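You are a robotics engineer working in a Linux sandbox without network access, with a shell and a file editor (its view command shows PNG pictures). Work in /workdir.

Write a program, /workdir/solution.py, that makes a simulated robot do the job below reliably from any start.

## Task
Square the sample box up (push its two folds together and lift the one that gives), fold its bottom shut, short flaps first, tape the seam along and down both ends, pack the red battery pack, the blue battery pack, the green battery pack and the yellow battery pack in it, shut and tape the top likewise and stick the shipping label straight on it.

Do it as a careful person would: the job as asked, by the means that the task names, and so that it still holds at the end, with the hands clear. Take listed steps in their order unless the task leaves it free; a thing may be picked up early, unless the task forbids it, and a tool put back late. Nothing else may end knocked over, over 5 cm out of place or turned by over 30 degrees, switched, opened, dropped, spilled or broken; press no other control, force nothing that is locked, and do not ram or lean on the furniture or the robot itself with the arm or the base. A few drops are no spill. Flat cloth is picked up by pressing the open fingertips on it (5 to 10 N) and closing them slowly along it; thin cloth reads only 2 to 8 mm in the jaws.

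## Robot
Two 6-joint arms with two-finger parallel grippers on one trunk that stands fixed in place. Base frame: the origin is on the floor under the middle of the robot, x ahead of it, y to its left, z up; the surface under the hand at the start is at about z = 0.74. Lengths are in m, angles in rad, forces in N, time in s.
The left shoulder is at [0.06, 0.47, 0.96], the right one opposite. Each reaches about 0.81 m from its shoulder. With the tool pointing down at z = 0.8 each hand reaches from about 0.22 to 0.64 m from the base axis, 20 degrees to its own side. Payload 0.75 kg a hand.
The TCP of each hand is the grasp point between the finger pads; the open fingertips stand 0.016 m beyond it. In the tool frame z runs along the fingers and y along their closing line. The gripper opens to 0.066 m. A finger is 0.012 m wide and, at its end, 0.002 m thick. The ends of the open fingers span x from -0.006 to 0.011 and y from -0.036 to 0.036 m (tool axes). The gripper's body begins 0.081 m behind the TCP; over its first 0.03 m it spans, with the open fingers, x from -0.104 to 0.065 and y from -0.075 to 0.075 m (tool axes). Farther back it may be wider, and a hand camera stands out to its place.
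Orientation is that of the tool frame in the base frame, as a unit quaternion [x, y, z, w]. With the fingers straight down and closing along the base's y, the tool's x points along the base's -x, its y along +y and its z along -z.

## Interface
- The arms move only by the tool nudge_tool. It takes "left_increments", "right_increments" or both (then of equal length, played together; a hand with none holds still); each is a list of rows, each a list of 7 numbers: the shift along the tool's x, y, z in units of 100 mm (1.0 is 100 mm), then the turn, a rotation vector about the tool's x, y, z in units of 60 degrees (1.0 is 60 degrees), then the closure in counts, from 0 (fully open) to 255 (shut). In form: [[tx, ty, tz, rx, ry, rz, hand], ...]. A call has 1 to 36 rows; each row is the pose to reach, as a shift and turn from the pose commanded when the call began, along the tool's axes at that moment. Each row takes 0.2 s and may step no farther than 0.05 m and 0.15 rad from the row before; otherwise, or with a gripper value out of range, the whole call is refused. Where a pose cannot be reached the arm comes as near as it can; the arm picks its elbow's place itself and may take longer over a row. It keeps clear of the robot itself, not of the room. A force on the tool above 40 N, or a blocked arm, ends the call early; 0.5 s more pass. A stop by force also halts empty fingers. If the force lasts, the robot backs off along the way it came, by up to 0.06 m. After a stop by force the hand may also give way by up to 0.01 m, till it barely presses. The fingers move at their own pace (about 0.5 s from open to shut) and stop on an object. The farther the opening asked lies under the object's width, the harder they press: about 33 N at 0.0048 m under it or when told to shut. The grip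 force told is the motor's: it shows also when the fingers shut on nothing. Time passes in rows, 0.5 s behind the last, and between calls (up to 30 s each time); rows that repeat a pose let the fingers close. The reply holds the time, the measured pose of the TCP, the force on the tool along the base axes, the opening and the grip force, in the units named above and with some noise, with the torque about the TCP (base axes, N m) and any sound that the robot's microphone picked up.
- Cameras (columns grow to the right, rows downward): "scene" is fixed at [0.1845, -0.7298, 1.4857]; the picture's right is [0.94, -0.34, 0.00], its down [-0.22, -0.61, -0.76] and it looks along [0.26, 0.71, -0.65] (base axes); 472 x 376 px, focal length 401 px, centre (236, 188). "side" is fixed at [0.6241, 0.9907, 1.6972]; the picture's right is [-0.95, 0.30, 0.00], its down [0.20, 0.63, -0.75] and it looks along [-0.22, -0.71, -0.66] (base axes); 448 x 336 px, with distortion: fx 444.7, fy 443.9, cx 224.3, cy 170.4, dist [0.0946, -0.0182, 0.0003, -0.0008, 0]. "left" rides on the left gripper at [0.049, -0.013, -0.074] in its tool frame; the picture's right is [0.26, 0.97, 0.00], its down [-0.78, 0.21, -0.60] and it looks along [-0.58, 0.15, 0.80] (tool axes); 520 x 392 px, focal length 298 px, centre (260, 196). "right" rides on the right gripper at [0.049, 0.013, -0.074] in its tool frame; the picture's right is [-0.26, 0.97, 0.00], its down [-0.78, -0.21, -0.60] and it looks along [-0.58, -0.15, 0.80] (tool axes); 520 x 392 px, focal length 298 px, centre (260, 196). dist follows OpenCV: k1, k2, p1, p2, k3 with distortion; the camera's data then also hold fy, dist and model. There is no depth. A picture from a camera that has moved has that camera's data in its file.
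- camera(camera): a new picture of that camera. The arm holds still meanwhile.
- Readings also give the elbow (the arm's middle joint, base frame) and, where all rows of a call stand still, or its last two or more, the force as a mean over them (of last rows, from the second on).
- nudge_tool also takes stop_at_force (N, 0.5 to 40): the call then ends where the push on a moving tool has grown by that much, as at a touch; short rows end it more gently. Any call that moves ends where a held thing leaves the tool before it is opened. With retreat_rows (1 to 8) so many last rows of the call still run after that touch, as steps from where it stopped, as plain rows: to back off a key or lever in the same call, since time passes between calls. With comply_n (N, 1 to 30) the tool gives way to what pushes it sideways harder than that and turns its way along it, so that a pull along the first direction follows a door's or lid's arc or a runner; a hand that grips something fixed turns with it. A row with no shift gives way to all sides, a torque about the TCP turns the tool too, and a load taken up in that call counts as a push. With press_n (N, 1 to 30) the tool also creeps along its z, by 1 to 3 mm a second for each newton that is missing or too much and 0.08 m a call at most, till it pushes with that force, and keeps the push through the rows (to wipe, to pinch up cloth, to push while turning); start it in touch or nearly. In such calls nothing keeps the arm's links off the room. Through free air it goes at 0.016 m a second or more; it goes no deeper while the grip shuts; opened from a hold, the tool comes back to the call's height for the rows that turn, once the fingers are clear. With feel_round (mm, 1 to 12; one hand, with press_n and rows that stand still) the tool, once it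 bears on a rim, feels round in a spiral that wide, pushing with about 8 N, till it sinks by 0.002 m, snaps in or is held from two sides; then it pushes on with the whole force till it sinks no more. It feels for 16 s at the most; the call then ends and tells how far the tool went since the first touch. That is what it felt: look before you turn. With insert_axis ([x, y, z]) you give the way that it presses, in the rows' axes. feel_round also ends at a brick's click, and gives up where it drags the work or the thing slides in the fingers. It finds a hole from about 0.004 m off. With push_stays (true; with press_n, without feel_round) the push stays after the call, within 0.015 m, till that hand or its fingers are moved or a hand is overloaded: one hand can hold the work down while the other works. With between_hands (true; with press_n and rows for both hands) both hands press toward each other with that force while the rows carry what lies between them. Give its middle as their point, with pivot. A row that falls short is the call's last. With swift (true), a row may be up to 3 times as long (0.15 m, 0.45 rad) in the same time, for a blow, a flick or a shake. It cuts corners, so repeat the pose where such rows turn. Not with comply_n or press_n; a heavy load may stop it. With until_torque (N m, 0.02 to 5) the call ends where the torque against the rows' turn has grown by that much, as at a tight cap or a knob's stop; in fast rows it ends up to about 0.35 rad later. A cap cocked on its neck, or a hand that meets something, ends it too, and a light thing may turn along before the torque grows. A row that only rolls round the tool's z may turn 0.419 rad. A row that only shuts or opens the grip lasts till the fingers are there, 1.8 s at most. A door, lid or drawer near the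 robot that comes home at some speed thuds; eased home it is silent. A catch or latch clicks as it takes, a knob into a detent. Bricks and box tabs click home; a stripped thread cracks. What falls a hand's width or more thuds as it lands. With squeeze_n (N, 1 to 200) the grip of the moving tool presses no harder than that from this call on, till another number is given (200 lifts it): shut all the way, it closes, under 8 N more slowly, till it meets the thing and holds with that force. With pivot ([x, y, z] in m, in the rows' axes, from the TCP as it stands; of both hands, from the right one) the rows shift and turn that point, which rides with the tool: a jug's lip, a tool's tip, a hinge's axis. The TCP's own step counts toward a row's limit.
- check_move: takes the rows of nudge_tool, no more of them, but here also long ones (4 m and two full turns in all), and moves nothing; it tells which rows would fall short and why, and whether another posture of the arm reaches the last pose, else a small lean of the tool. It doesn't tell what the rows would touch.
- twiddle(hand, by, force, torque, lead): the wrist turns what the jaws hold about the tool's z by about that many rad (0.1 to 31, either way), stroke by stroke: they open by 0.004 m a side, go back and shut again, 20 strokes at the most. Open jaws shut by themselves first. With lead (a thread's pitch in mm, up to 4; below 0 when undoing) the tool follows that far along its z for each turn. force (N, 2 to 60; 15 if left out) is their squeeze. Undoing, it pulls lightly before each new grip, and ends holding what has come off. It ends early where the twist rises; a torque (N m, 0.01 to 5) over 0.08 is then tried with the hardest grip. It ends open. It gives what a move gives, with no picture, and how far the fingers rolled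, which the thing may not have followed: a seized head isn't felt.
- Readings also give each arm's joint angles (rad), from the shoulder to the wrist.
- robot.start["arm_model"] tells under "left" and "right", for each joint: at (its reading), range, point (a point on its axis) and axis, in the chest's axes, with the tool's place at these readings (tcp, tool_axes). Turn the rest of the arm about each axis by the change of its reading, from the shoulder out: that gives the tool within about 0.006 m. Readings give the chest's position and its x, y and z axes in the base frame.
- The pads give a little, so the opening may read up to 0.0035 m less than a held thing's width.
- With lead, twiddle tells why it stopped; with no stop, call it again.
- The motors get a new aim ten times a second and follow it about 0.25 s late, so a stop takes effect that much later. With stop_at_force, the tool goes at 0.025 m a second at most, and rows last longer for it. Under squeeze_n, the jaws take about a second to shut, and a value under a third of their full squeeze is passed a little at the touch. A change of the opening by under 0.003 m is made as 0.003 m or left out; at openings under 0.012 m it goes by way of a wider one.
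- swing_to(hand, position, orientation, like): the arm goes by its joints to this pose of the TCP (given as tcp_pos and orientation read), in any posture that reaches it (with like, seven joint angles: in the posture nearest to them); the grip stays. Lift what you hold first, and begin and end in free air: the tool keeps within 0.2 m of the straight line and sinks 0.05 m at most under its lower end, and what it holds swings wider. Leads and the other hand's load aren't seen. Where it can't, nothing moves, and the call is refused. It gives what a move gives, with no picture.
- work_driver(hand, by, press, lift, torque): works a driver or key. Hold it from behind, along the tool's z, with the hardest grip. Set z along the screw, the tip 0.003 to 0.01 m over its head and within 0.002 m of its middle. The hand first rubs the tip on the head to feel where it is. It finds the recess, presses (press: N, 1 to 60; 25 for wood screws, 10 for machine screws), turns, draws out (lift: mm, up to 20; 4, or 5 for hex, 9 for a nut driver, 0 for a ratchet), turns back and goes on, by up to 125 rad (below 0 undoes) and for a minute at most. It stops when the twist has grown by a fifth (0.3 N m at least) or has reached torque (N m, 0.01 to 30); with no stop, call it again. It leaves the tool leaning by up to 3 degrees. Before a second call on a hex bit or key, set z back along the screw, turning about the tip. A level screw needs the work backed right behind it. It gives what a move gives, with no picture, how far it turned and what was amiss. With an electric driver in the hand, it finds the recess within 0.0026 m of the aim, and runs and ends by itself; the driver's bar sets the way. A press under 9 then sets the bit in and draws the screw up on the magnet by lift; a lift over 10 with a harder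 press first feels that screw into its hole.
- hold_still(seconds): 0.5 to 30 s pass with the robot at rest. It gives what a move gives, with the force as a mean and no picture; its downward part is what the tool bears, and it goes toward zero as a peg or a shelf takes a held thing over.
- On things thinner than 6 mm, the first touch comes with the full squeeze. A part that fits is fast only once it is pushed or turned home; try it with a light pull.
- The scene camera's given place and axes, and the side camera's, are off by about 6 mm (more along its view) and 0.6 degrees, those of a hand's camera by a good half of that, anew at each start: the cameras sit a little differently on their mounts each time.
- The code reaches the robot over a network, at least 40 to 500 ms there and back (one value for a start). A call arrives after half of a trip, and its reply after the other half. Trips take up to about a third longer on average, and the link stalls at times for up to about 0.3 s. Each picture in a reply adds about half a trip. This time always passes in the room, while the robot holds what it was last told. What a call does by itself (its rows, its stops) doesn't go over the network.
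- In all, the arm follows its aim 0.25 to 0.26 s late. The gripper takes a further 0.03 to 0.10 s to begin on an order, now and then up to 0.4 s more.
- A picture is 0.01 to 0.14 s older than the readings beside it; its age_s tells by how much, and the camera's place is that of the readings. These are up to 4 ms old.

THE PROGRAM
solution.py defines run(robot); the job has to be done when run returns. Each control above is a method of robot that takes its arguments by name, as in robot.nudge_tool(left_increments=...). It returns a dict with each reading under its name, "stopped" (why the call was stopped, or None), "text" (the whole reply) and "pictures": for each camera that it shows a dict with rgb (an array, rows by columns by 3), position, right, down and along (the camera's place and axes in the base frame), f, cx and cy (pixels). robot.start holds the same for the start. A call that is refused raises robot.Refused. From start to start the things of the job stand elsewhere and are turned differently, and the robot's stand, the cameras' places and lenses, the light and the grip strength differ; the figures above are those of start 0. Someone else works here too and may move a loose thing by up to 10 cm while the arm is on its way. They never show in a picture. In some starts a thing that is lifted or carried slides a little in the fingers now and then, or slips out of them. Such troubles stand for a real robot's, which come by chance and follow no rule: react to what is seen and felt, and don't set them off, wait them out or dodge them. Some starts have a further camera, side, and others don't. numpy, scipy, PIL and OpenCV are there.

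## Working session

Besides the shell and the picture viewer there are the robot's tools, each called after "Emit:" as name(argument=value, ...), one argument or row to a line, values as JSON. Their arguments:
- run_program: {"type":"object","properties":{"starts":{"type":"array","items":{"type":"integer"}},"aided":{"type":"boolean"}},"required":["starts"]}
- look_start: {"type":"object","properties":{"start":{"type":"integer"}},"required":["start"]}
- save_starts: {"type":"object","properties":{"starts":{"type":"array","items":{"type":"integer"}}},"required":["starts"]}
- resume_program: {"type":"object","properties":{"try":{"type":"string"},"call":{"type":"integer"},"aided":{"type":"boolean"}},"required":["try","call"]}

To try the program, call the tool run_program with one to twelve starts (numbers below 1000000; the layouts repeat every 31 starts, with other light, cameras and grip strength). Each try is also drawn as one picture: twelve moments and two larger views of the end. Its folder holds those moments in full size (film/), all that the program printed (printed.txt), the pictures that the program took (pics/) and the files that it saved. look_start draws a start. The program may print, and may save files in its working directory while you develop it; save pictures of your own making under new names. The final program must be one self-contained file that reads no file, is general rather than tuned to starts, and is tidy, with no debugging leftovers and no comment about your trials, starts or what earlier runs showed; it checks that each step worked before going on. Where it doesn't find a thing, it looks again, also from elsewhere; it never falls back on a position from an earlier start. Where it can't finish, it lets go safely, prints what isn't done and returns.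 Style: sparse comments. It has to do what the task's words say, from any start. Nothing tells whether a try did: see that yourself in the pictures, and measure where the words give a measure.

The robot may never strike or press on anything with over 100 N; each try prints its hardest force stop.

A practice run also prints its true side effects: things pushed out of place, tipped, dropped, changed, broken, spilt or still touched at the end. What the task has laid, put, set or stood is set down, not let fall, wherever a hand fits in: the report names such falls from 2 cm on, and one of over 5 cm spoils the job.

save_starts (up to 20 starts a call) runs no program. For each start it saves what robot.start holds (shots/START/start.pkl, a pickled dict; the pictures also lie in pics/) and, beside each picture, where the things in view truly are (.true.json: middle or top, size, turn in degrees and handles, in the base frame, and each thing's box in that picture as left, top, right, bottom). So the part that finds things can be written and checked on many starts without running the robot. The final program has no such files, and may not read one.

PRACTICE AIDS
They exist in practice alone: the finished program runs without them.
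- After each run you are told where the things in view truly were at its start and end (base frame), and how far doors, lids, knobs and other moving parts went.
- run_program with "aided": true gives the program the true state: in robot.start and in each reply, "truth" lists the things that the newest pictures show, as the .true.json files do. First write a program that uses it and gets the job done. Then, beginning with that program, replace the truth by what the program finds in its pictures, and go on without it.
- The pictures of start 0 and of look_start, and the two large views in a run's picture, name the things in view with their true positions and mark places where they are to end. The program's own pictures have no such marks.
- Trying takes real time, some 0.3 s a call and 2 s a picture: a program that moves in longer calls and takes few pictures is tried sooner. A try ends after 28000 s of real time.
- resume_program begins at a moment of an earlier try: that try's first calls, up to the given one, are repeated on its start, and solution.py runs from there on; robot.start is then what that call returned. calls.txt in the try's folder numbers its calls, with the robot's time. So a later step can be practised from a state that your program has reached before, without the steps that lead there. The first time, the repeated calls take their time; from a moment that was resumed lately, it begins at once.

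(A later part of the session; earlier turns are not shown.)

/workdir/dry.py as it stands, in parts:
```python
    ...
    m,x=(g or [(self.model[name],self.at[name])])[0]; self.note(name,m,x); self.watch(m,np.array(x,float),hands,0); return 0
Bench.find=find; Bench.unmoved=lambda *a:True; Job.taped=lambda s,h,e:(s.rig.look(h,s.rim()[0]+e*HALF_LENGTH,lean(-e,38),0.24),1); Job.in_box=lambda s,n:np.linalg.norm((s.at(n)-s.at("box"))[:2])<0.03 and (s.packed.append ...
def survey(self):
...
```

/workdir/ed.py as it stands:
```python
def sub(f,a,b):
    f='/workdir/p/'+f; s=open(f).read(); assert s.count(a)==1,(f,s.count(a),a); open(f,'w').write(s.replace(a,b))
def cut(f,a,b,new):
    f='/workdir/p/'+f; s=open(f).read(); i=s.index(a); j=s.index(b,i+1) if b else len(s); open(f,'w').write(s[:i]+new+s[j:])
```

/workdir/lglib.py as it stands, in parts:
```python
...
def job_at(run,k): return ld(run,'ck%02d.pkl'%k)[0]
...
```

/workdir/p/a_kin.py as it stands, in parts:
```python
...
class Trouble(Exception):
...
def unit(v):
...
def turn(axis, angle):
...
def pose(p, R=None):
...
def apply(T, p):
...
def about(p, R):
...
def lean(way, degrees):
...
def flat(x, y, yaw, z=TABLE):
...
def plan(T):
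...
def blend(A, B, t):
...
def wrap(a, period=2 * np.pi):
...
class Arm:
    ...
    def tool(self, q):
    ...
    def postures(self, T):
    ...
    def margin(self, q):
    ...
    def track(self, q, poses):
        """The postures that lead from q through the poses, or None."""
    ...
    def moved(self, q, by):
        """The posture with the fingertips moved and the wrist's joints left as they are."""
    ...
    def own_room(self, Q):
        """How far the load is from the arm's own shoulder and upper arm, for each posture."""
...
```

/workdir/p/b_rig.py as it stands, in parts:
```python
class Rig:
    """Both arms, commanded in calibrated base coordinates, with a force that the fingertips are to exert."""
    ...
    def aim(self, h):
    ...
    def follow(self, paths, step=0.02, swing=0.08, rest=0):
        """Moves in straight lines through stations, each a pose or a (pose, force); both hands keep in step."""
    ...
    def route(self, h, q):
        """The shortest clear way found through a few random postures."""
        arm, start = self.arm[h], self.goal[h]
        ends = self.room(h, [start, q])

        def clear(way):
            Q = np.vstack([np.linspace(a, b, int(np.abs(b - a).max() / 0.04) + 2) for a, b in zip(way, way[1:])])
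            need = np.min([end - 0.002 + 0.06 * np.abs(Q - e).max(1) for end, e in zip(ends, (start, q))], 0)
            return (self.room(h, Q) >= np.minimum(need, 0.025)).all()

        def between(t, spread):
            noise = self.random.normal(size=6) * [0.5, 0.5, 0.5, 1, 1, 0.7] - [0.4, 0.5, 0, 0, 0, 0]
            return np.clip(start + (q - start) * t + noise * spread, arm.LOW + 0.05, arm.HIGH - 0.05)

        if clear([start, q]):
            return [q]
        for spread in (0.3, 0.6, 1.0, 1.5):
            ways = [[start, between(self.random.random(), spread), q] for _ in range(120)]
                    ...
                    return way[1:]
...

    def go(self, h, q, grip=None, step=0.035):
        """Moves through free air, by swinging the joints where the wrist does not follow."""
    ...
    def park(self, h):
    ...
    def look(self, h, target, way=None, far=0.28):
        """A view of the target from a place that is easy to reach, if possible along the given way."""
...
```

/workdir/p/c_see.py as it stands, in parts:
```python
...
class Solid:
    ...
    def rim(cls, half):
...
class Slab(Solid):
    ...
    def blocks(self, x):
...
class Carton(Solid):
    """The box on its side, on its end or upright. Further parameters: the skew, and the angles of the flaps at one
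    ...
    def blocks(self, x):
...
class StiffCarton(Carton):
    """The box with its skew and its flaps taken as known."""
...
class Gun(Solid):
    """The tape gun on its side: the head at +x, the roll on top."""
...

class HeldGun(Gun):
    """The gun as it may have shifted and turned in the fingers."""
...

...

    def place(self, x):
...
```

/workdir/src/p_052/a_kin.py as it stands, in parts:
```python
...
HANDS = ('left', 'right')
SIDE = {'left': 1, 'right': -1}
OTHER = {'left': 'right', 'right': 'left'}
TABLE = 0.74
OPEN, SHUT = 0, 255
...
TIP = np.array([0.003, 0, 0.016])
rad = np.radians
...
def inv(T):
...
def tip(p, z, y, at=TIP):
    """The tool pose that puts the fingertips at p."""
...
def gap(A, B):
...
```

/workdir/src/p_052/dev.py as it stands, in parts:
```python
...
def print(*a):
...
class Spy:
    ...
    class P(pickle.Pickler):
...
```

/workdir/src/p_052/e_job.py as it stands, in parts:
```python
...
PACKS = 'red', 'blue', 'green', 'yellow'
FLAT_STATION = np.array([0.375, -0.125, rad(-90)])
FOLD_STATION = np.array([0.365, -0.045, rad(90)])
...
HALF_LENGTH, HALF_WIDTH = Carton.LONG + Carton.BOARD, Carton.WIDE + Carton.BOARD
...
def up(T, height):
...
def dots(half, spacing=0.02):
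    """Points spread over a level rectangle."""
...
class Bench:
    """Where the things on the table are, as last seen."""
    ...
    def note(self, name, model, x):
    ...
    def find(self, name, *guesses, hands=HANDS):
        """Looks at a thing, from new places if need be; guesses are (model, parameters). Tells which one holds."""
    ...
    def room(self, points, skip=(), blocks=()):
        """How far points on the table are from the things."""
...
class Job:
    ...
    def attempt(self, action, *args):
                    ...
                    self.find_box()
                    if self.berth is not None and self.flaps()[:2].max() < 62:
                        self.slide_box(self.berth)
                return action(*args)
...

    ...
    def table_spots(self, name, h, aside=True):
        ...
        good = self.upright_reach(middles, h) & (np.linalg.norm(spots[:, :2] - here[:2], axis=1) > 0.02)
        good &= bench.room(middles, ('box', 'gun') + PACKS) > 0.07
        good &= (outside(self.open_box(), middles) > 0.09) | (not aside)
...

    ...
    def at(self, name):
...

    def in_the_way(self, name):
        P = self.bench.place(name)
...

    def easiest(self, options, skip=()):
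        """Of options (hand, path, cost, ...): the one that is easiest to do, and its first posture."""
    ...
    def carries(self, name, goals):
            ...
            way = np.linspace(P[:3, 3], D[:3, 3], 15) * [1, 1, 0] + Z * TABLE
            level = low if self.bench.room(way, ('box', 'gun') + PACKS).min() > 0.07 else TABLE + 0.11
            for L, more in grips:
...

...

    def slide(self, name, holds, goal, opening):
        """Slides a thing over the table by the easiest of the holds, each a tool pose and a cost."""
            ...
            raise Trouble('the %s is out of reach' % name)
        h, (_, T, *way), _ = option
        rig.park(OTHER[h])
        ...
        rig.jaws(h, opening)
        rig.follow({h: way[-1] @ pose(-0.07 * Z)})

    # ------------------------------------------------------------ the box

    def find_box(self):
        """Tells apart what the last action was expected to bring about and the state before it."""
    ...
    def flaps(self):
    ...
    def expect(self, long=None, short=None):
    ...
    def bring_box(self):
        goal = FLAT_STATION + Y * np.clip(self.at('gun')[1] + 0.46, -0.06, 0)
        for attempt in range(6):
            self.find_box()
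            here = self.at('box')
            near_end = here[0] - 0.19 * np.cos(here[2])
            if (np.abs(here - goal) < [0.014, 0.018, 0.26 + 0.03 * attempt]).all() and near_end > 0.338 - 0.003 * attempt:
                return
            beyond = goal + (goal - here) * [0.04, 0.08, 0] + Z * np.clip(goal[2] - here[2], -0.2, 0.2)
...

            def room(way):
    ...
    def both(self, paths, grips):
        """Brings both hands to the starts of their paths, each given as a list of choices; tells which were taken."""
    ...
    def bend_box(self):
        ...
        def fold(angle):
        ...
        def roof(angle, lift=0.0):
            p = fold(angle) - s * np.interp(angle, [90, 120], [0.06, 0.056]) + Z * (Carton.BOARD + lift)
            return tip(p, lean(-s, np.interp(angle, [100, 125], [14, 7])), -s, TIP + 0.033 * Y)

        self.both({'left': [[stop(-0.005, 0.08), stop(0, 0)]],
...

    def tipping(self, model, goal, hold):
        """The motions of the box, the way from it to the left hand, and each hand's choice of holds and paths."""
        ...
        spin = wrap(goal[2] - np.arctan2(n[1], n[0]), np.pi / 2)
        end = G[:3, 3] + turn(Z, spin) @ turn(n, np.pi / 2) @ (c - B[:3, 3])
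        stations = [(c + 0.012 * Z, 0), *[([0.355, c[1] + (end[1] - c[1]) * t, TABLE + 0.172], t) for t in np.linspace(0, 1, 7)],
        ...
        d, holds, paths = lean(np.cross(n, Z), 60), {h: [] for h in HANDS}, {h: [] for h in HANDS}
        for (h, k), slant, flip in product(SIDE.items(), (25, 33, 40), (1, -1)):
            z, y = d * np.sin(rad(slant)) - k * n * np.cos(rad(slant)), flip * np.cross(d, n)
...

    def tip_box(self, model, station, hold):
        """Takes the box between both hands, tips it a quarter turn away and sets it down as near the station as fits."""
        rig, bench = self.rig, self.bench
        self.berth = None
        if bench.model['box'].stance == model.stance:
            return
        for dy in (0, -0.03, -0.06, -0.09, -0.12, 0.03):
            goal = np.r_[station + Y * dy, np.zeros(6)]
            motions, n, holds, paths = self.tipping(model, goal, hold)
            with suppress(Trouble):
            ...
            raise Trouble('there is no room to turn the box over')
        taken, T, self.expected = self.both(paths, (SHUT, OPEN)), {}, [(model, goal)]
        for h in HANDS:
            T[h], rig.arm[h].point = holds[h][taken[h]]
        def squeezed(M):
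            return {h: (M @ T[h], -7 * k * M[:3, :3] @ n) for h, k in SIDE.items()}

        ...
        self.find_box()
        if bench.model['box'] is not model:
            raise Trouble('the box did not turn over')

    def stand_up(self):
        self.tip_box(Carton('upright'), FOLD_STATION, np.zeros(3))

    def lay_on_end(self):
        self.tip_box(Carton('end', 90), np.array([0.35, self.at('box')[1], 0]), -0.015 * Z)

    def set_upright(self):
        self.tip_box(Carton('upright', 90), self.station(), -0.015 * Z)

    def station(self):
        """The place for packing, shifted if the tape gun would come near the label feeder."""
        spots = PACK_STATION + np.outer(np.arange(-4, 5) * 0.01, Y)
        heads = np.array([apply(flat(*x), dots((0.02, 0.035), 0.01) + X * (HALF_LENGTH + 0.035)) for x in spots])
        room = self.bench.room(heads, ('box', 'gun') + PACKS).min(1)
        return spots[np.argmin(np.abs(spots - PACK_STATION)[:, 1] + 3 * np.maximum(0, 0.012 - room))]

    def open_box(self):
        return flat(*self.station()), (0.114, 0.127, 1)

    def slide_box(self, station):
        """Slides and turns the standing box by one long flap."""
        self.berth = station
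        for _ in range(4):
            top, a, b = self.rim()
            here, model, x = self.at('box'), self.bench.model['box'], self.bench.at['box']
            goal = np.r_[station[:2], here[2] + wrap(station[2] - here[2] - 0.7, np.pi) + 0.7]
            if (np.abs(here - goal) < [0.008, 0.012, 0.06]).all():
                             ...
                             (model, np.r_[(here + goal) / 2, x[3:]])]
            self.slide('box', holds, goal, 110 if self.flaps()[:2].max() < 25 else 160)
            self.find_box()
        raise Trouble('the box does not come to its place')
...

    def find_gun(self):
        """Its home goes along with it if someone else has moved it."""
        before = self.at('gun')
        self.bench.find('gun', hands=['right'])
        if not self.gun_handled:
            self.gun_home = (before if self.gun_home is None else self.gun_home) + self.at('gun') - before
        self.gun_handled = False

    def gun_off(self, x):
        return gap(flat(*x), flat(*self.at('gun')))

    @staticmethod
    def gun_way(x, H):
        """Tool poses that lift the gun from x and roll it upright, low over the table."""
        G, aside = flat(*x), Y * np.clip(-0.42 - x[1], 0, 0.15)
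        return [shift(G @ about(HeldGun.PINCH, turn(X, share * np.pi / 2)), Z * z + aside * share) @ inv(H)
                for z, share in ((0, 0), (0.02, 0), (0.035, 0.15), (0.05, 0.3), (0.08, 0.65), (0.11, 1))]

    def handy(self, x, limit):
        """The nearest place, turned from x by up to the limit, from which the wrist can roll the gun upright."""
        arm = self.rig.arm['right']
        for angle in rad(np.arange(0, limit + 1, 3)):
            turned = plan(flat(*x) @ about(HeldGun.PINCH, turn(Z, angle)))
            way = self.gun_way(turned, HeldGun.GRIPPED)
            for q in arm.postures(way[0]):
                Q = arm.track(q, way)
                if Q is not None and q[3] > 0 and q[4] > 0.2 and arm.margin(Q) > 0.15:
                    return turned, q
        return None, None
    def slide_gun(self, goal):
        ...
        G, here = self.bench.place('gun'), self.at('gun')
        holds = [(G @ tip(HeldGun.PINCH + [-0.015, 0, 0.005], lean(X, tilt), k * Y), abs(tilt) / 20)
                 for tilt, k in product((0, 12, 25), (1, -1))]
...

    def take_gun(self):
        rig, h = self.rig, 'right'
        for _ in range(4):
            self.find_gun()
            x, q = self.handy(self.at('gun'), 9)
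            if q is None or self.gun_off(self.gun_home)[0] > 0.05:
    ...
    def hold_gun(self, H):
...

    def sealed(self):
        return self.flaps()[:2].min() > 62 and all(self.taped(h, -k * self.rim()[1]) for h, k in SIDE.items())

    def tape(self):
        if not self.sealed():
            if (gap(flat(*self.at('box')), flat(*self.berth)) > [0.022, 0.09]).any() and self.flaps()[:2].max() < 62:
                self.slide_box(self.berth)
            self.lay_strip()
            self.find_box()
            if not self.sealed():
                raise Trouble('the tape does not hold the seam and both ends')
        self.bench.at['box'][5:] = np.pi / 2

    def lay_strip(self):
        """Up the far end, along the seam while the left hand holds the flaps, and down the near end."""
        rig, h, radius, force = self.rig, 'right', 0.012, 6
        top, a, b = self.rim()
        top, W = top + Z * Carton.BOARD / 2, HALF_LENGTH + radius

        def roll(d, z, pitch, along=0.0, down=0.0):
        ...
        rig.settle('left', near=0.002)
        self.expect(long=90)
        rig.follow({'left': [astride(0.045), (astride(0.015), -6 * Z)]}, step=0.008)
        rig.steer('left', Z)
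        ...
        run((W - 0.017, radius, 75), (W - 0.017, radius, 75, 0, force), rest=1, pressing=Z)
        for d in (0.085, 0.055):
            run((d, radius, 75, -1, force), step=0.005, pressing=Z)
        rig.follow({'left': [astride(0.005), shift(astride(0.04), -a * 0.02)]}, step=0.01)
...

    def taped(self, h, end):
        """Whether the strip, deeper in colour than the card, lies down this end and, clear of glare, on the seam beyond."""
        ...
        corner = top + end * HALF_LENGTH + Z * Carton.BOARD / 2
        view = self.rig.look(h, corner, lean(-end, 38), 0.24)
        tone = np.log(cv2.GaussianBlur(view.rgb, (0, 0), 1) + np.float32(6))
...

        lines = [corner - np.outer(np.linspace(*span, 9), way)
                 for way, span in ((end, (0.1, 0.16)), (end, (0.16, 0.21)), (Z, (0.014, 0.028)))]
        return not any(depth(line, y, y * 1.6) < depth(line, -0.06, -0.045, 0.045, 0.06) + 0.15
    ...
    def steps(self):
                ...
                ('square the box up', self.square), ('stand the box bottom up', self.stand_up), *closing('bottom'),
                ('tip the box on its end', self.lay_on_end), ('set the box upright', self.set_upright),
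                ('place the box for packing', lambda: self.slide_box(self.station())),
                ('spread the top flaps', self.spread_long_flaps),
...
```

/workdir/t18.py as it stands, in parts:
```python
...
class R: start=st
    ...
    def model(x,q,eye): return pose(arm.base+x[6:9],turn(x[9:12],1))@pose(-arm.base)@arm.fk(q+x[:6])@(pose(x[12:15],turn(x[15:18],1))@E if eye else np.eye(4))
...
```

View /workdir/v/a.png

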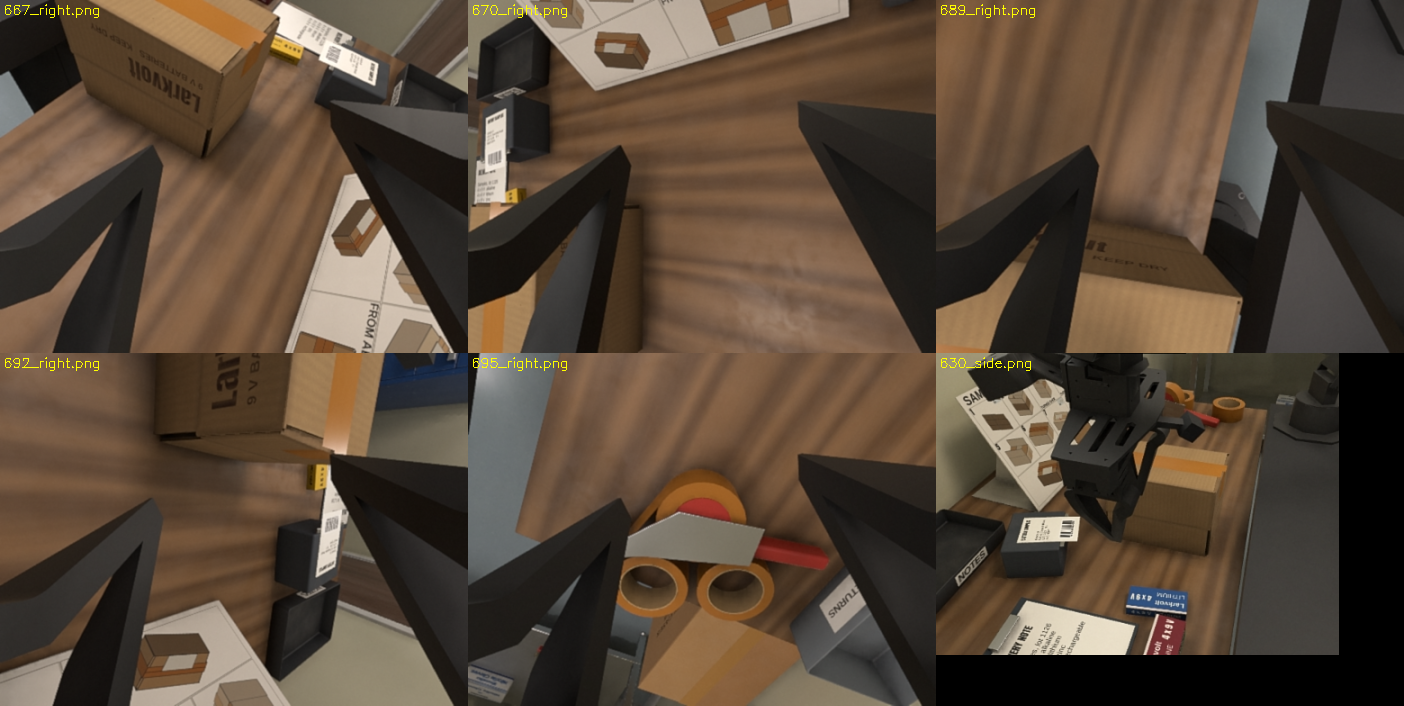

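```bash
cd /workdir; cat > e.py <<'E'
from ed import *
J='e_job.py'
sub('c_see.py','''class HeldGun(Gun):''','''class StandingGun(Gun):
    """The gun on its roller and the end of its handle."""
    height = 0.03

    def shape(self, p):
        return (np.abs(p - [-0.086, 0]) < [0.0642, 0.0175]).all(-1)

    def place(self, x):
        return super().place(x) @ pose([0, 0.029, 0.0452], turn(Y, -0.12) @ turn(X, np.pi / 2))


class HeldGun(Gun):''')
sub(J,'''                    if self.berth is not None and self.flaps()[:2].max() < 62:
''','''                    if self.berth is not None:
''')
# slide
cut(J,"    def slide(self, name, holds, goal, opening):","        h, (_, T, *way), _ = option",
'''    def slide(self, name, holds, stations, opening):
        """Slides a thing over the table by the easiest of the holds, each a tool pose and a cost; as far as it can."""
        rig, here = self.rig, self.at(name)
        places = np.vstack([np.linspace(a, b, 5)[1:] for a, b in zip([here, *stations], stations)])
        for count in (len(places), len(places) // 2, len(places) // 4):
            motions = [up(flat(*x), 0.002) @ inv(flat(*here)) for x in (here, *places[:count])]
            option, q = self.easiest([(h, [T @ pose(-0.07 * Z), T, *[M @ T for M in motions]], cost)
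                                      for h, (T, cost) in product(HANDS, holds)], [name])
            if option:
                break
        else:
            raise Trouble('the %s is out of reach' % name)
''')
sub(J,'''        rig.follow({h: way[-1] @ pose(-0.07 * Z)})
''','''        rig.follow({h: way[-1] @ pose(-0.07 * Z)})
        return places[count - 1]
''')
sub(J,'''            self.slide('box', holds, goal, 110 if self.flaps()[:2].max() < 25 else 160)
''','''            way = np.linspace(here, goal, 5)[1:]
            if abs(goal[2] - here[2]) > 0.3:
                way[:3, 0] -= np.clip(0.165 - self.label_room(way * [1, 1, 0] + Z * TABLE).min(), 0, 0.03)
            self.slide('box', holds, way, 110 if self.flaps()[:2].max() < 25 else 160)
''')
sub(J,"good &= bench.room(middles, ('box', 'gun') + PACKS) > 0.07","good &= self.label_room(middles) > 0.07")
sub(J,"self.bench.room(way, ('box', 'gun') + PACKS).min() > 0.07","self.label_room(way).min() > 0.07")
sub(J,"self.bench.room(heads, ('box', 'gun') + PACKS).min(1)","self.label_room(heads).min(1)")
sub(J,'''    def in_the_way(self, name):''','''    def label_room(self, points):
        return self.bench.room(points, ('box', 'gun') + PACKS)

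    def in_the_way(self, name):''')
sub(J,'''        goal = FLAT_STATION + Y * np.clip(self.at('gun')[1] + 0.46, -0.06, 0)
        for attempt''','''        def room_to_bend(x):
            return self.label_room(apply(flat(*x), dots((0.24, 0.121)) - 0.05 * X)).min()

        goal = FLAT_STATION + Y * np.clip(self.at('gun')[1] + 0.46, -0.06, 0)
        goal[0] -= np.clip(0.02 - room_to_bend(goal), 0, 0.015)
        for attempt''')
sub(J,'''            near_end = here[0] - 0.19 * np.cos(here[2])
            if (np.abs(here - goal) < [0.014, 0.018, 0.26 + 0.03 * attempt]).all() and near_end > 0.338 - 0.003 * attempt:
''','''            spare = min(here[0] - 0.19 * np.cos(here[2]) - 0.338, room_to_bend(here) - 0.004)
            if (np.abs(here - goal) < [0.014, 0.018, 0.26 + 0.03 * attempt]).all() and spare > -0.003 * attempt:
''')
sub(J,'''            return tip(p, lean(-s, np.interp(angle, [100, 125], [14, 7])), -s, TIP + 0.033 * Y)
''','''            T = tip(p, lean(-s, np.interp(angle, [100, 125], [14, 7])), -s, TIP + 0.033 * Y)
            return about(fold(angle), turn(Z, rad(20))) @ T
''')
# tipping
sub(J,"def tipping(self, model, goal, hold):","def tipping(self, model, goal, hold, way):")
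cut(J,"        end = G[:3, 3] + turn(Z, spin)","        for (h, k), slant, flip in product(SIDE.items()",
'''        end = G[:3, 3] + turn(Z, spin) @ turn(n, way * np.pi / 2) @ (c - B[:3, 3])
        level = TABLE + 0.172 if way else c[2] + 0.012
        stations = [(c + 0.012 * Z, 0), *[([0.355, c[1] + (end[1] - c[1]) * t, level], t) for t in np.linspace(0, 1, 7)],
                    (end + 0.012 * Z, 1), (end, 1)]
        motions = [pose(p, turn(Z, spin * t) @ turn(n, way * np.pi / 2 * t)) @ pose(-c) for p, t in stations]
        d, holds, paths = lean(np.cross(n, Z), 15 + 45 * way), {h: [] for h in HANDS}, {h: [] for h in HANDS}
''')
cut(J,"    def tip_box(self, model, station, hold):","        for dy in (0, -0.03",
'''    def tip_box(self, model, station, hold, way, *beyond):
        """Takes the box between both hands, tips it a quarter turn away (1), back (-1) or not at all, and sets it
        down as near the station as fits. Beyond is what it would be if it tipped on by itself."""
        rig, self.berth = self.rig, None
''')
sub(J,"self.tipping(model, goal, hold)","self.tipping(model, goal, hold, way)")
sub(J,'''        taken, T, self.expected = self.both(paths, (SHUT, OPEN)), {}, [(model, goal)]
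''','''        taken, T, force = self.both(paths, (SHUT, OPEN)), {}, 9 if model.other_end else 7
        self.expected = [(model, goal)] + [(other, goal + np.eye(9)[2] * yaw) for other, yaw in beyond]
''')
sub(J,"(M @ T[h], -7 * k * M[:3, :3] @ n)","(M @ T[h], -force * k * M[:3, :3] @ n)")
cut(J,"        if bench.model['box'] is not model:","    def station(self):",
'''
    def stand_up(self):
        for _ in range(4):
            if self.bench.model['box'].stance == 'upright':
                return
            if abs(wrap(self.at('box')[2] - np.pi / 2, np.pi)) > 0.36:
                self.tip_box(Carton('side'), FOLD_STATION * [1, 1, np.sign(wrap(self.at('box')[2]))], 0 * Z, 0)
            else:
                self.tip_box(Carton('upright'), FOLD_STATION, 0 * Z, 1)
        raise Trouble('the box does not stand up')

    def turn_over(self):
        """From bottom up on to its end, and on to its bottom."""
        on_end, upright = Carton('end', 90), Carton('upright', 90)
        for _ in range(6):
            model, (_, y, yaw) = self.bench.model['box'], self.at('box')
            if model.stance == 'end':
                way = int(np.sign(np.cos(yaw)))
                self.tip_box(upright, self.station(), -0.015 * Z, way, (on_end, np.pi * (way > 0)))
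            elif not model.other_end:
                self.tip_box(on_end, np.array([0.35, y, 0]), -0.015 * Z, 1, (upright, 0))
            else:
                return
        raise Trouble('the box does not turn over')

''')
sub(J,'''                ('tip the box on its end', self.lay_on_end), ('set the box upright', self.set_upright),
                ('place the box for packing', lambda''','''                ('turn the box over', self.turn_over), ('place the box for packing', lambda''')
# gun
cut(J,"    def find_gun(self):","    def gun_off(self, x):",
'''    def find_gun(self):
        """Its home goes along with it if someone else has moved it. Should it stand on edge, it is laid down."""
        before = self.at('gun')
        for _ in range(4):
            if not self.bench.find('gun', *[(model, self.bench.at['gun']) for model in (Gun(), StandingGun())], hands=['right']):
                break
            self.lay_gun_down()
        else:
            raise Trouble('the tape gun does not lie down')
        if not self.gun_handled:
            self.gun_home = (before if self.gun_home is None else self.gun_home) + self.at('gun') - before
        self.gun_handled = False

    def lay_gun_down(self):
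        rig, G, options = self.rig, flat(*self.at('gun')), []
        for h, heading, tilt, k in product(HANDS, (X, -X, Y, -Y), (10, 35), (1, -1)):
            path = [G @ tip([0.033, y, z], lean(heading, tilt), k * np.cross(heading, Z))
                    for y, z in ((-0.065, 0.14), (-0.055, 0.085), (0.035, 0.085), (0.035, 0.14))]
            options.append((h, path, tilt / 30))
        option, q = self.easiest(options, ['gun'])
        if not option:
            raise Trouble('the tape gun is out of reach')
        rig.park(OTHER[option[0]])
        rig.go(option[0], q, SHUT)
        rig.follow({option[0]: option[1][1:]}, step=0.006)
        self.bench.note('gun', Gun(), np.r_[plan(G @ pose(0.07 * Y)), 0])

''')
cut(J,"        holds = [(G @ tip(HeldGun.PINCH + [-0.015","    def take_gun(self):",
'''        holds = [(G @ tip(HeldGun.PINCH + [along, 0, 0.005], lean(X, tilt), k * Y), abs(tilt) / 20 - 20 * along)
                 for along, tilt, k in product((-0.015, -0.05), (0, 12, 25, 40, -12), (1, -1)) if tilt >= 0 or along < -0.03]
        self.gun_handled = True
        way = np.linspace(here, here + [*(goal - here)[:2], wrap(goal[2] - here[2])], 3)[1:]
        self.bench.note('gun', self.bench.model['gun'], np.r_[self.slide('gun', holds, way, 50), 0])

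''')
sub(J,'''        rig, h = self.rig, 'right'
        for _ in range(4):
            self.find_gun()
''','''        rig, h = self.rig, 'right'
        for _ in range(6):
            self.find_gun()
''')
# tape
cut(J,"    def sealed(self):","    def lay_strip(self):",
'''    def sealed(self):
        _, a, b = self.rim()
        return self.taped('left', -a, lean(a, 38)) and self.taped('right', a, lean(b - 0.6 * a, 58))

    def shut_box(self):
        return StiffCarton('upright', np.degrees(self.bench.model['box'].other_end)), np.r_[self.bench.at['box'][:5], [np.pi / 2] * 4]

    def tape(self):
        """The box has no berth any more once a strip lies on it."""
        if self.berth is not None and (gap(flat(*self.at('box')), flat(*self.berth)) > [0.022, 0.09]).any():
            self.slide_box(self.berth)
        if self.berth is not None or not self.sealed():
            self.lay_strip()
            self.find_box()
            if not self.sealed():
                raise Trouble('the tape does not hold the seam and both ends')
        self.bench.note('box', *self.shut_box())

''')
sub(J,"        self.expect(long=90)\n","        self.expected = [self.shut_box()]\n")
sub(J,'''        for d in (0.085, 0.055):
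''','''        self.berth = None
        for d in (0.085, 0.055):
''')
sub(J,"    def taped(self, h, end):","    def taped(self, h, end, way):")
sub(J,"self.rig.look(h, corner, lean(-end, 38), 0.24)","self.rig.look(h, corner, way, 0.24)")
sub(J,'''        lines = [corner - np.outer(np.linspace(*span, 9), way)
                 for way, span in''','''        lines = [corner - np.outer(np.linspace(*span, 9), along)
                 for along, span in''')
E
python3 e.py; python3 - <<'E'
s=open('/workdir/dry.py').read()
s=s.replace("Job.taped=lambda s,h,e:(s.rig.look(h,s.rim()[0]+e*HALF_LENGTH,lean(-e,38),0.24),1)","Job.taped=taped")
s=s.replace("; Job.sealed=lambda s:s.flaps()[0]>62 and [s.taped(h,-k*s.rim()[1]) for h,k in SIDE.items()]","")
s=s.replace("Bench.find=find;","""def taped(s,h,e,way):
    c=s.rim()[0]+e*HALF_LENGTH; s.rig.look(h,c,way,0.24); C=s.rig.aim(h)@s.rig.arm[h].eye; d=C[:3,3]-c
    if unit(d)@e<0.4 or os.environ.get('V'): print('   taped',h,'facing %.2f far %.2f'%(unit(d)@e,np.linalg.norm(d)),s.rig.goal[h].round(2))
    return True
_route=Rig.route
def route(s,h,q):
    w=_route(s,h,q)
    if len(s.arm[h].cargo) and (len(w)>1 or os.environ.get('V')): print('   route',sys._getframe(2).f_code.co_name,[s.arm[h].tool(v)[:3,3].round(2) for v in [s.goal[h]]+w],'own %.3f'%min(s.arm[h].own_room(np.linspace(a,b,20)).min() for a,b in zip([s.goal[h]]+w,w)))
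    return w
Rig.route=route
Bench.find=find;""")
open('/workdir/dry.py','w').write(s)
E
V=1 timeout 500 python3 dry.py 0 23 2>&1 | cut -c1-220 | head -50
```

```text
#### layout 0
  packs [('r', 0.31, 0.42, 0, 1), ('b', 0.3, 0.31, -67, 1), ('g', 0.34, 0.21, 0, 1), ('y', 0.46, 0.24, 10, 1)]
   route lay_strip [array([ 0.4 , -0.45,  0.86]), array([ 0.46, -0.42,  0.93]), array([ 0.43, -0.18,  1.15])] own 0.141
   route return_gun [array([ 0.09, -0.03,  1.13]), array([ 0.25, -0.12,  1.3 ]), array([ 0.39, -0.49,  0.96]), array([ 0.4 , -0.45,  0.86])] own 0.141
   taped left facing 0.61 far 0.24 [ 1.42  0.48  0.99 -0.15  1.59  1.07]
   taped right facing 0.44 far 0.24 [ 0.41  0.78  0.68  0.55  1.59 -2.14]
   route lay_strip [array([ 0.4 , -0.45,  0.86]), array([ 0.49, -0.42,  0.95]), array([ 0.44, -0.15,  1.07])] own 0.141
   route return_gun [array([ 0.09, -0.01,  1.05]), array([ 0.31, -0.08,  1.31]), array([ 0.39, -0.39,  0.95]), array([ 0.4 , -0.45,  0.86])] own 0.141
   taped left facing 0.60 far 0.24 [ 1.41  0.41  1.35 -0.16  1.3   1.1 ]
   taped right facing 0.44 far 0.24 [ 0.46  0.92  0.66  0.55  1.48 -2.2 ]
  18 s cpu, 970 s robot, box [ 0.365 -0.015  0.035]
#### layout 23
  packs [('r', 0.59, -0.3, -90, 1), ('b', 0.3, 0.22, 30, 3), ('g', 0.3, 0.22, 30, 2), ('y', 0.3, 0.22, 30, 1)]
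   route lay_strip [array([ 0.43, -0.46,  0.86]), array([ 0.43, -0.18,  1.15])] own 0.158
   route return_gun [array([ 0.09, -0.03,  1.13]), array([ 0.24, -0.14,  1.34]), array([ 0.33, -0.44,  0.94]), array([ 0.43, -0.46,  0.86])] own 0.106
   taped left facing 0.61 far 0.24 [ 1.42  0.48  0.99 -0.15  1.59  1.07]
   taped right facing 0.44 far 0.24 [ 0.41  0.78  0.68  0.55  1.59 -2.14]
11 turn the box over 1s [('turn_over:664', 'l', 'blue -0.007')] 
   route lay_strip [array([ 0.43, -0.46,  0.86]), array([ 0.54, -0.34,  1.03]), array([ 0.44, -0.13,  1.07])] own 0.158
   route return_gun [array([0.09, 0.01, 1.05]), array([ 0.34, -0.23,  1.18]), array([ 0.43, -0.46,  0.86])] own 0.158
   taped left facing 0.60 far 0.24 [ 1.4   0.34  1.45 -0.16  1.26  1.1 ]
   taped right facing 0.44 far 0.24 [ 0.47  0.8   0.94  0.66  1.22 -2.61]
  27 s cpu, 1033 s robot, box [0.365 0.005 0.035]
```

```bash
cd /workdir; cat > t44.py <<'E'
exec(open('lglib.py').read())
for run,k in (('052_start0',9),('052_start23',9),('052_start23',21),('052_start11',21),('052_start15',9),('052_start16',9),('052_start5',9),('052_start14',9)):
    job=job_at(run,k); rig=job.rig; arm=rig.arm['right']; rig.width['right']=0.022; job.hold_gun(HeldGun.GRIPPED); rig.blocks['gun']=[]
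    rig.goal['left']=np.array([0.35,-0.35,1.75,0,1.65,0.35])
    top,a,b=job.rim()
    def roll(d,z,pitch,y=0):
        R=turn(b,rad(pitch))@np.column_stack([a,Z,-b]); return pose(top+a*d+Z*z+b*y-R@Gun.ROLLER,R)@inv(job.gun)
    x,q=job.handy(job.at('gun'),9); way=job.gun_way(x,job.gun); q=arm.track(q,way)[-1]
    def test(name,q,P):
        poses=[blend(A,B,t) for A,B in zip(P,P[1:]) for t in np.linspace(0,1,12)]; Q=arm.track(q,poses)
        if Q is None: print('  ',name,'unreachable'); return None
        print('  ',name,'room',rig.room('right',Q,0.74)[::4].round(2),'margin %.2f q4 %.2f..%.2f jump %.2f'%(arm.margin(Q),Q[:,4].min(),Q[:,4].max(),np.abs(np.diff(Q,axis=0)).max())); return Q[-1]
    print(run,k,job.at('gun').round(2),q.round(2))
    q1=test('out',q,[way[-1],roll(0.13,0.06,60,-0.15)])
    q2=[p for p in arm.postures(roll(-0.138,0.085,35)) if p[4]>0][0]
    q3=test('back',q2,[roll(-0.138,0.085,35),roll(0.0,0.07,35,-0.16),up(way[-1],0.02),way[-1]])
    if q3 is not None: print('   ',q2.round(2),(q3-q).round(2))
E
python3 t44.py
```

```text
052_start0 9 [ 0.44 -0.45  0.11] [-0.56  0.68  2.35  1.57  1.56  1.68]
   out unreachable
   back unreachable
052_start23 9 [ 0.46 -0.57  0.33] [-0.53  0.72  2.14  1.38  1.57  1.88]
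   out unreachable
   back room [0.03 0.03 0.06 0.09 0.12 0.1  0.06 0.05 0.04] margin 0.20 q4 -1.63..0.92 jump 1.40
    [ 1.89 -0.14  1.91 -1.28  0.92  0.46] [ 0.    0.    0.   -3.14 -3.19 -3.14]
052_start23 21 [ 0.47 -0.57  0.31] [-0.52  0.72  2.14  1.42  1.56  1.89]
   out unreachable
   back unreachable
052_start11 21 [ 0.44 -0.53 -0.07] [-0.51  0.67  2.46  1.86  1.6   1.61]
   out unreachable
   back unreachable
052_start15 9 [ 0.49 -0.53  0.24] [-0.51  0.74  2.09  1.65  1.58  1.86]
   out unreachable
   back room [0.03 0.02 0.06 0.09 0.13 0.11 0.03 0.03 0.03] margin 0.28 q4 -1.55..0.92 jump 1.47
    [ 1.81 -0.15  1.92 -1.16  0.92  0.38] [ 0.    0.    0.   -3.14 -3.13 -3.14]
052_start16 9 [ 0.51 -0.52  0.  ] [-0.41  0.69  2.26  1.86  1.53  1.71]
   out unreachable
   back unreachableTraceback (most recent call last):
  File "/workdir/t44.py", line 8, in <module>
    x,q=job.handy(job.at('gun'),9); way=job.gun_way(x,job.gun); q=arm.track(q,way)[-1]
                                        ~~~~~~~~~~~^^^^^^^^^^^
  File "/workdir/p/e_job.py", line 832, in gun_way
    G, aside = flat(*x), Y * np.clip(-0.42 - x[1], 0, 0.15)
               ~~~~^^^^
TypeError: __main__.flat() argument after * must be an iterable, not NoneType
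```

```bash
cd /workdir; cat > e.py <<'E'
from ed import *
sub('b_rig.py','''        """The shortest clear way found through a few random postures."""''','''        """A clear way: straight in the joints, in a low arch with a load, else the shortest through random postures."""''')
sub('b_rig.py','''        if clear([start, q]):
            return [q]
''','''        def arch(rise, t):
            middle = start + (q - start) * t
            a, m, b = (apply(arm.tool(e), TIP) for e in (start, middle, q))
            return arm.moved(middle, a + (b - a) * t + Z * rise * np.sin(np.pi * t) - m)

        if clear([start, q]):
            return [q]
        for rise in np.arange(0, 0.2, 0.025) if arm.weight else []:
            way = [start, *[arch(rise, t) for t in np.arange(1, 6) / 6], q]
            if arm.margin(np.array(way)) > 0.03 and clear(way):
                return way[1:]
''')
E
python3 e.py; V=1 timeout 500 python3 dry.py 0 23 11 5 2>&1 | grep -v taped | sed 's/array//g; s/  */ /g' | cut -c1-260 | head -50
```

```text
#### layout 0
 packs [('r', 0.31, 0.42, 0, 1), ('b', 0.3, 0.31, -67, 1), ('g', 0.34, 0.21, 0, 1), ('y', 0.46, 0.24, 10, 1)]
 route lay_strip [([ 0.4 , -0.45, 0.86]), ([ 0.41, -0.41, 0.9 ]), ([ 0.42, -0.37, 0.95]), ([ 0.42, -0.32, 1. ]), ([ 0.43, -0.27, 1.05]), ([ 0.43, -0.22, 1.1 ]), ([ 0.43, -0.18, 1.15])] own 0.141
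 route return_gun [([ 0.09, -0.03, 1.13]), ([ 0.15, -0.1 , 1.16]), ([ 0.2 , -0.17, 1.18]), ([ 0.26, -0.24, 1.15]), ([ 0.31, -0.31, 1.08]), ([ 0.36, -0.39, 0.98]), ([ 0.4 , -0.45, 0.86])] own 0.132
 route lay_strip [([ 0.4 , -0.45, 0.86]), ([ 0.41, -0.41, 0.89]), ([ 0.42, -0.36, 0.93]), ([ 0.43, -0.31, 0.97]), ([ 0.43, -0.25, 1. ]), ([ 0.43, -0.2 , 1.04]), ([ 0.44, -0.15, 1.07])] own 0.141
 route return_gun [([ 0.09, -0.01, 1.05]), ([ 0.15, -0.08, 1.08]), ([ 0.2 , -0.15, 1.08]), ([ 0.26, -0.23, 1.07]), ([ 0.31, -0.31, 1.02]), ([ 0.36, -0.38, 0.94]), ([ 0.4 , -0.45, 0.86])] own 0.134
 19 s cpu, 968 s robot, box [ 0.365 -0.015 0.035]
#### layout 23
 packs [('r', 0.59, -0.3, -90, 1), ('b', 0.3, 0.22, 30, 3), ('g', 0.3, 0.22, 30, 2), ('y', 0.3, 0.22, 30, 1)]
 route lay_strip [([ 0.43, -0.46, 0.86]), ([ 0.43, -0.18, 1.15])] own 0.158
 route return_gun [([ 0.09, -0.03, 1.13]), ([ 0.15, -0.1 , 1.16]), ([ 0.21, -0.17, 1.18]), ([ 0.27, -0.24, 1.15]), ([ 0.33, -0.32, 1.09]), ([ 0.38, -0.39, 0.98]), ([ 0.43, -0.46, 0.86])] own 0.153
11 turn the box over 1s [('turn_over:664', 'l', 'blue -0.007')] 
 route lay_strip [([ 0.43, -0.46, 0.86]), ([ 0.43, -0.41, 0.89]), ([ 0.44, -0.35, 0.93]), ([ 0.44, -0.3 , 0.97]), ([ 0.44, -0.24, 1. ]), ([ 0.44, -0.18, 1.04]), ([ 0.44, -0.13, 1.07])] own 0.158
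 route return_gun [([0.09, 0.01, 1.05]), ([ 0.15, -0.07, 1.08]), ([ 0.21, -0.14, 1.08]), ([ 0.27, -0.22, 1.07]), ([ 0.33, -0.3 , 1.02]), ([ 0.38, -0.38, 0.94]), ([ 0.43, -0.46, 0.86])] own 0.155
 28 s cpu, 1033 s robot, box [0.365 0.005 0.035]
#### layout 11
 packs [('r', 0.28, 0.29, 90, 2), ('b', 0.32, 0.19, 10, 1), ('g', 0.28, 0.29, -90, 1), ('y', 0.56, -0.2, 90, 1)]
 route lay_strip [([ 0.39, -0.44, 0.86]), ([ 0.4, -0.4, 0.9]), ([ 0.41, -0.36, 0.95]), ([ 0.42, -0.32, 1. ]), ([ 0.43, -0.27, 1.05]), ([ 0.43, -0.22, 1.1 ]), ([ 0.43, -0.18, 1.15])] own 0.138
 route return_gun [([ 0.09, -0.03, 1.13]), ([ 0.15, -0.09, 1.16]), ([ 0.2 , -0.16, 1.18]), ([ 0.25, -0.24, 1.15]), ([ 0.31, -0.31, 1.08]), ([ 0.35, -0.38, 0.98]), ([ 0.39, -0.44, 0.86])] own 0.120
 route lay_strip [([ 0.39, -0.44, 0.86]), ([ 0.4 , -0.4 , 0.89]), ([ 0.41, -0.35, 0.93]), ([ 0.42, -0.3 , 0.96]), ([ 0.43, -0.25, 1. ]), ([ 0.43, -0.2 , 1.04]), ([ 0.44, -0.15, 1.07])] own 0.138
 route return_gun [([ 0.09, -0.01, 1.05]), ([ 0.15, -0.08, 1.08]), ([ 0.2 , -0.15, 1.08]), ([ 0.26, -0.23, 1.07]), ([ 0.31, -0.3 , 1.02]), ([ 0.35, -0.38, 0.94]), ([ 0.39, -0.44, 0.86])] own 0.122
 21 s cpu, 984 s robot, box [ 0.365 -0.015 0.035]
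#### layout 5
 packs [('r', 0.29, 0.33, 60, 2), ('b', 0.33, 0.23, -89, 1), ('g', 0.29, 0.33, -120, 1), ('y', 0.5, 0.24, -4, 1)]
 route lay_strip [([ 0.43, -0.45, 0.86]), ([ 0.43, -0.41, 0.9 ]), ([ 0.44, -0.37, 0.95]), ([ 0.44, -0.32, 1. ]), ([ 0.44, -0.27, 1.05]), ([ 0.43, -0.22, 1.1 ]), ([ 0.43, -0.18, 1.15])] own 0.158
 route return_gun [([ 0.09, -0.03, 1.13]), ([ 0.15, -0.1 , 1.16]), ([ 0.21, -0.17, 1.18]), ([ 0.27, -0.24, 1.15]), ([ 0.33, -0.31, 1.08]), ([ 0.38, -0.39, 0.98]), ([ 0.43, -0.45, 0.86])] own 0.148
 route lay_strip [([ 0.43, -0.45, 0.86]), ([ 0.43, -0.41, 0.89]), ([ 0.44, -0.36, 0.93]), ([ 0.44, -0.31, 0.97]), ([ 0.44, -0.25, 1. ]), ([ 0.44, -0.2 , 1.04]), ([ 0.44, -0.15, 1.07])] own 0.158
 route return_gun [([ 0.09, -0.01, 1.05]), ([ 0.15, -0.08, 1.08]), ([ 0.21, -0.15, 1.08]), ([ 0.27, -0.23, 1.07]), ([ 0.33, -0.31, 1.02]), ([ 0.38, -0.38, 0.94]), ([ 0.43, -0.45, 0.86])] own 0.150
 18 s cpu, 961 s robot, box [ 0.365 -0.015 0.035]
```

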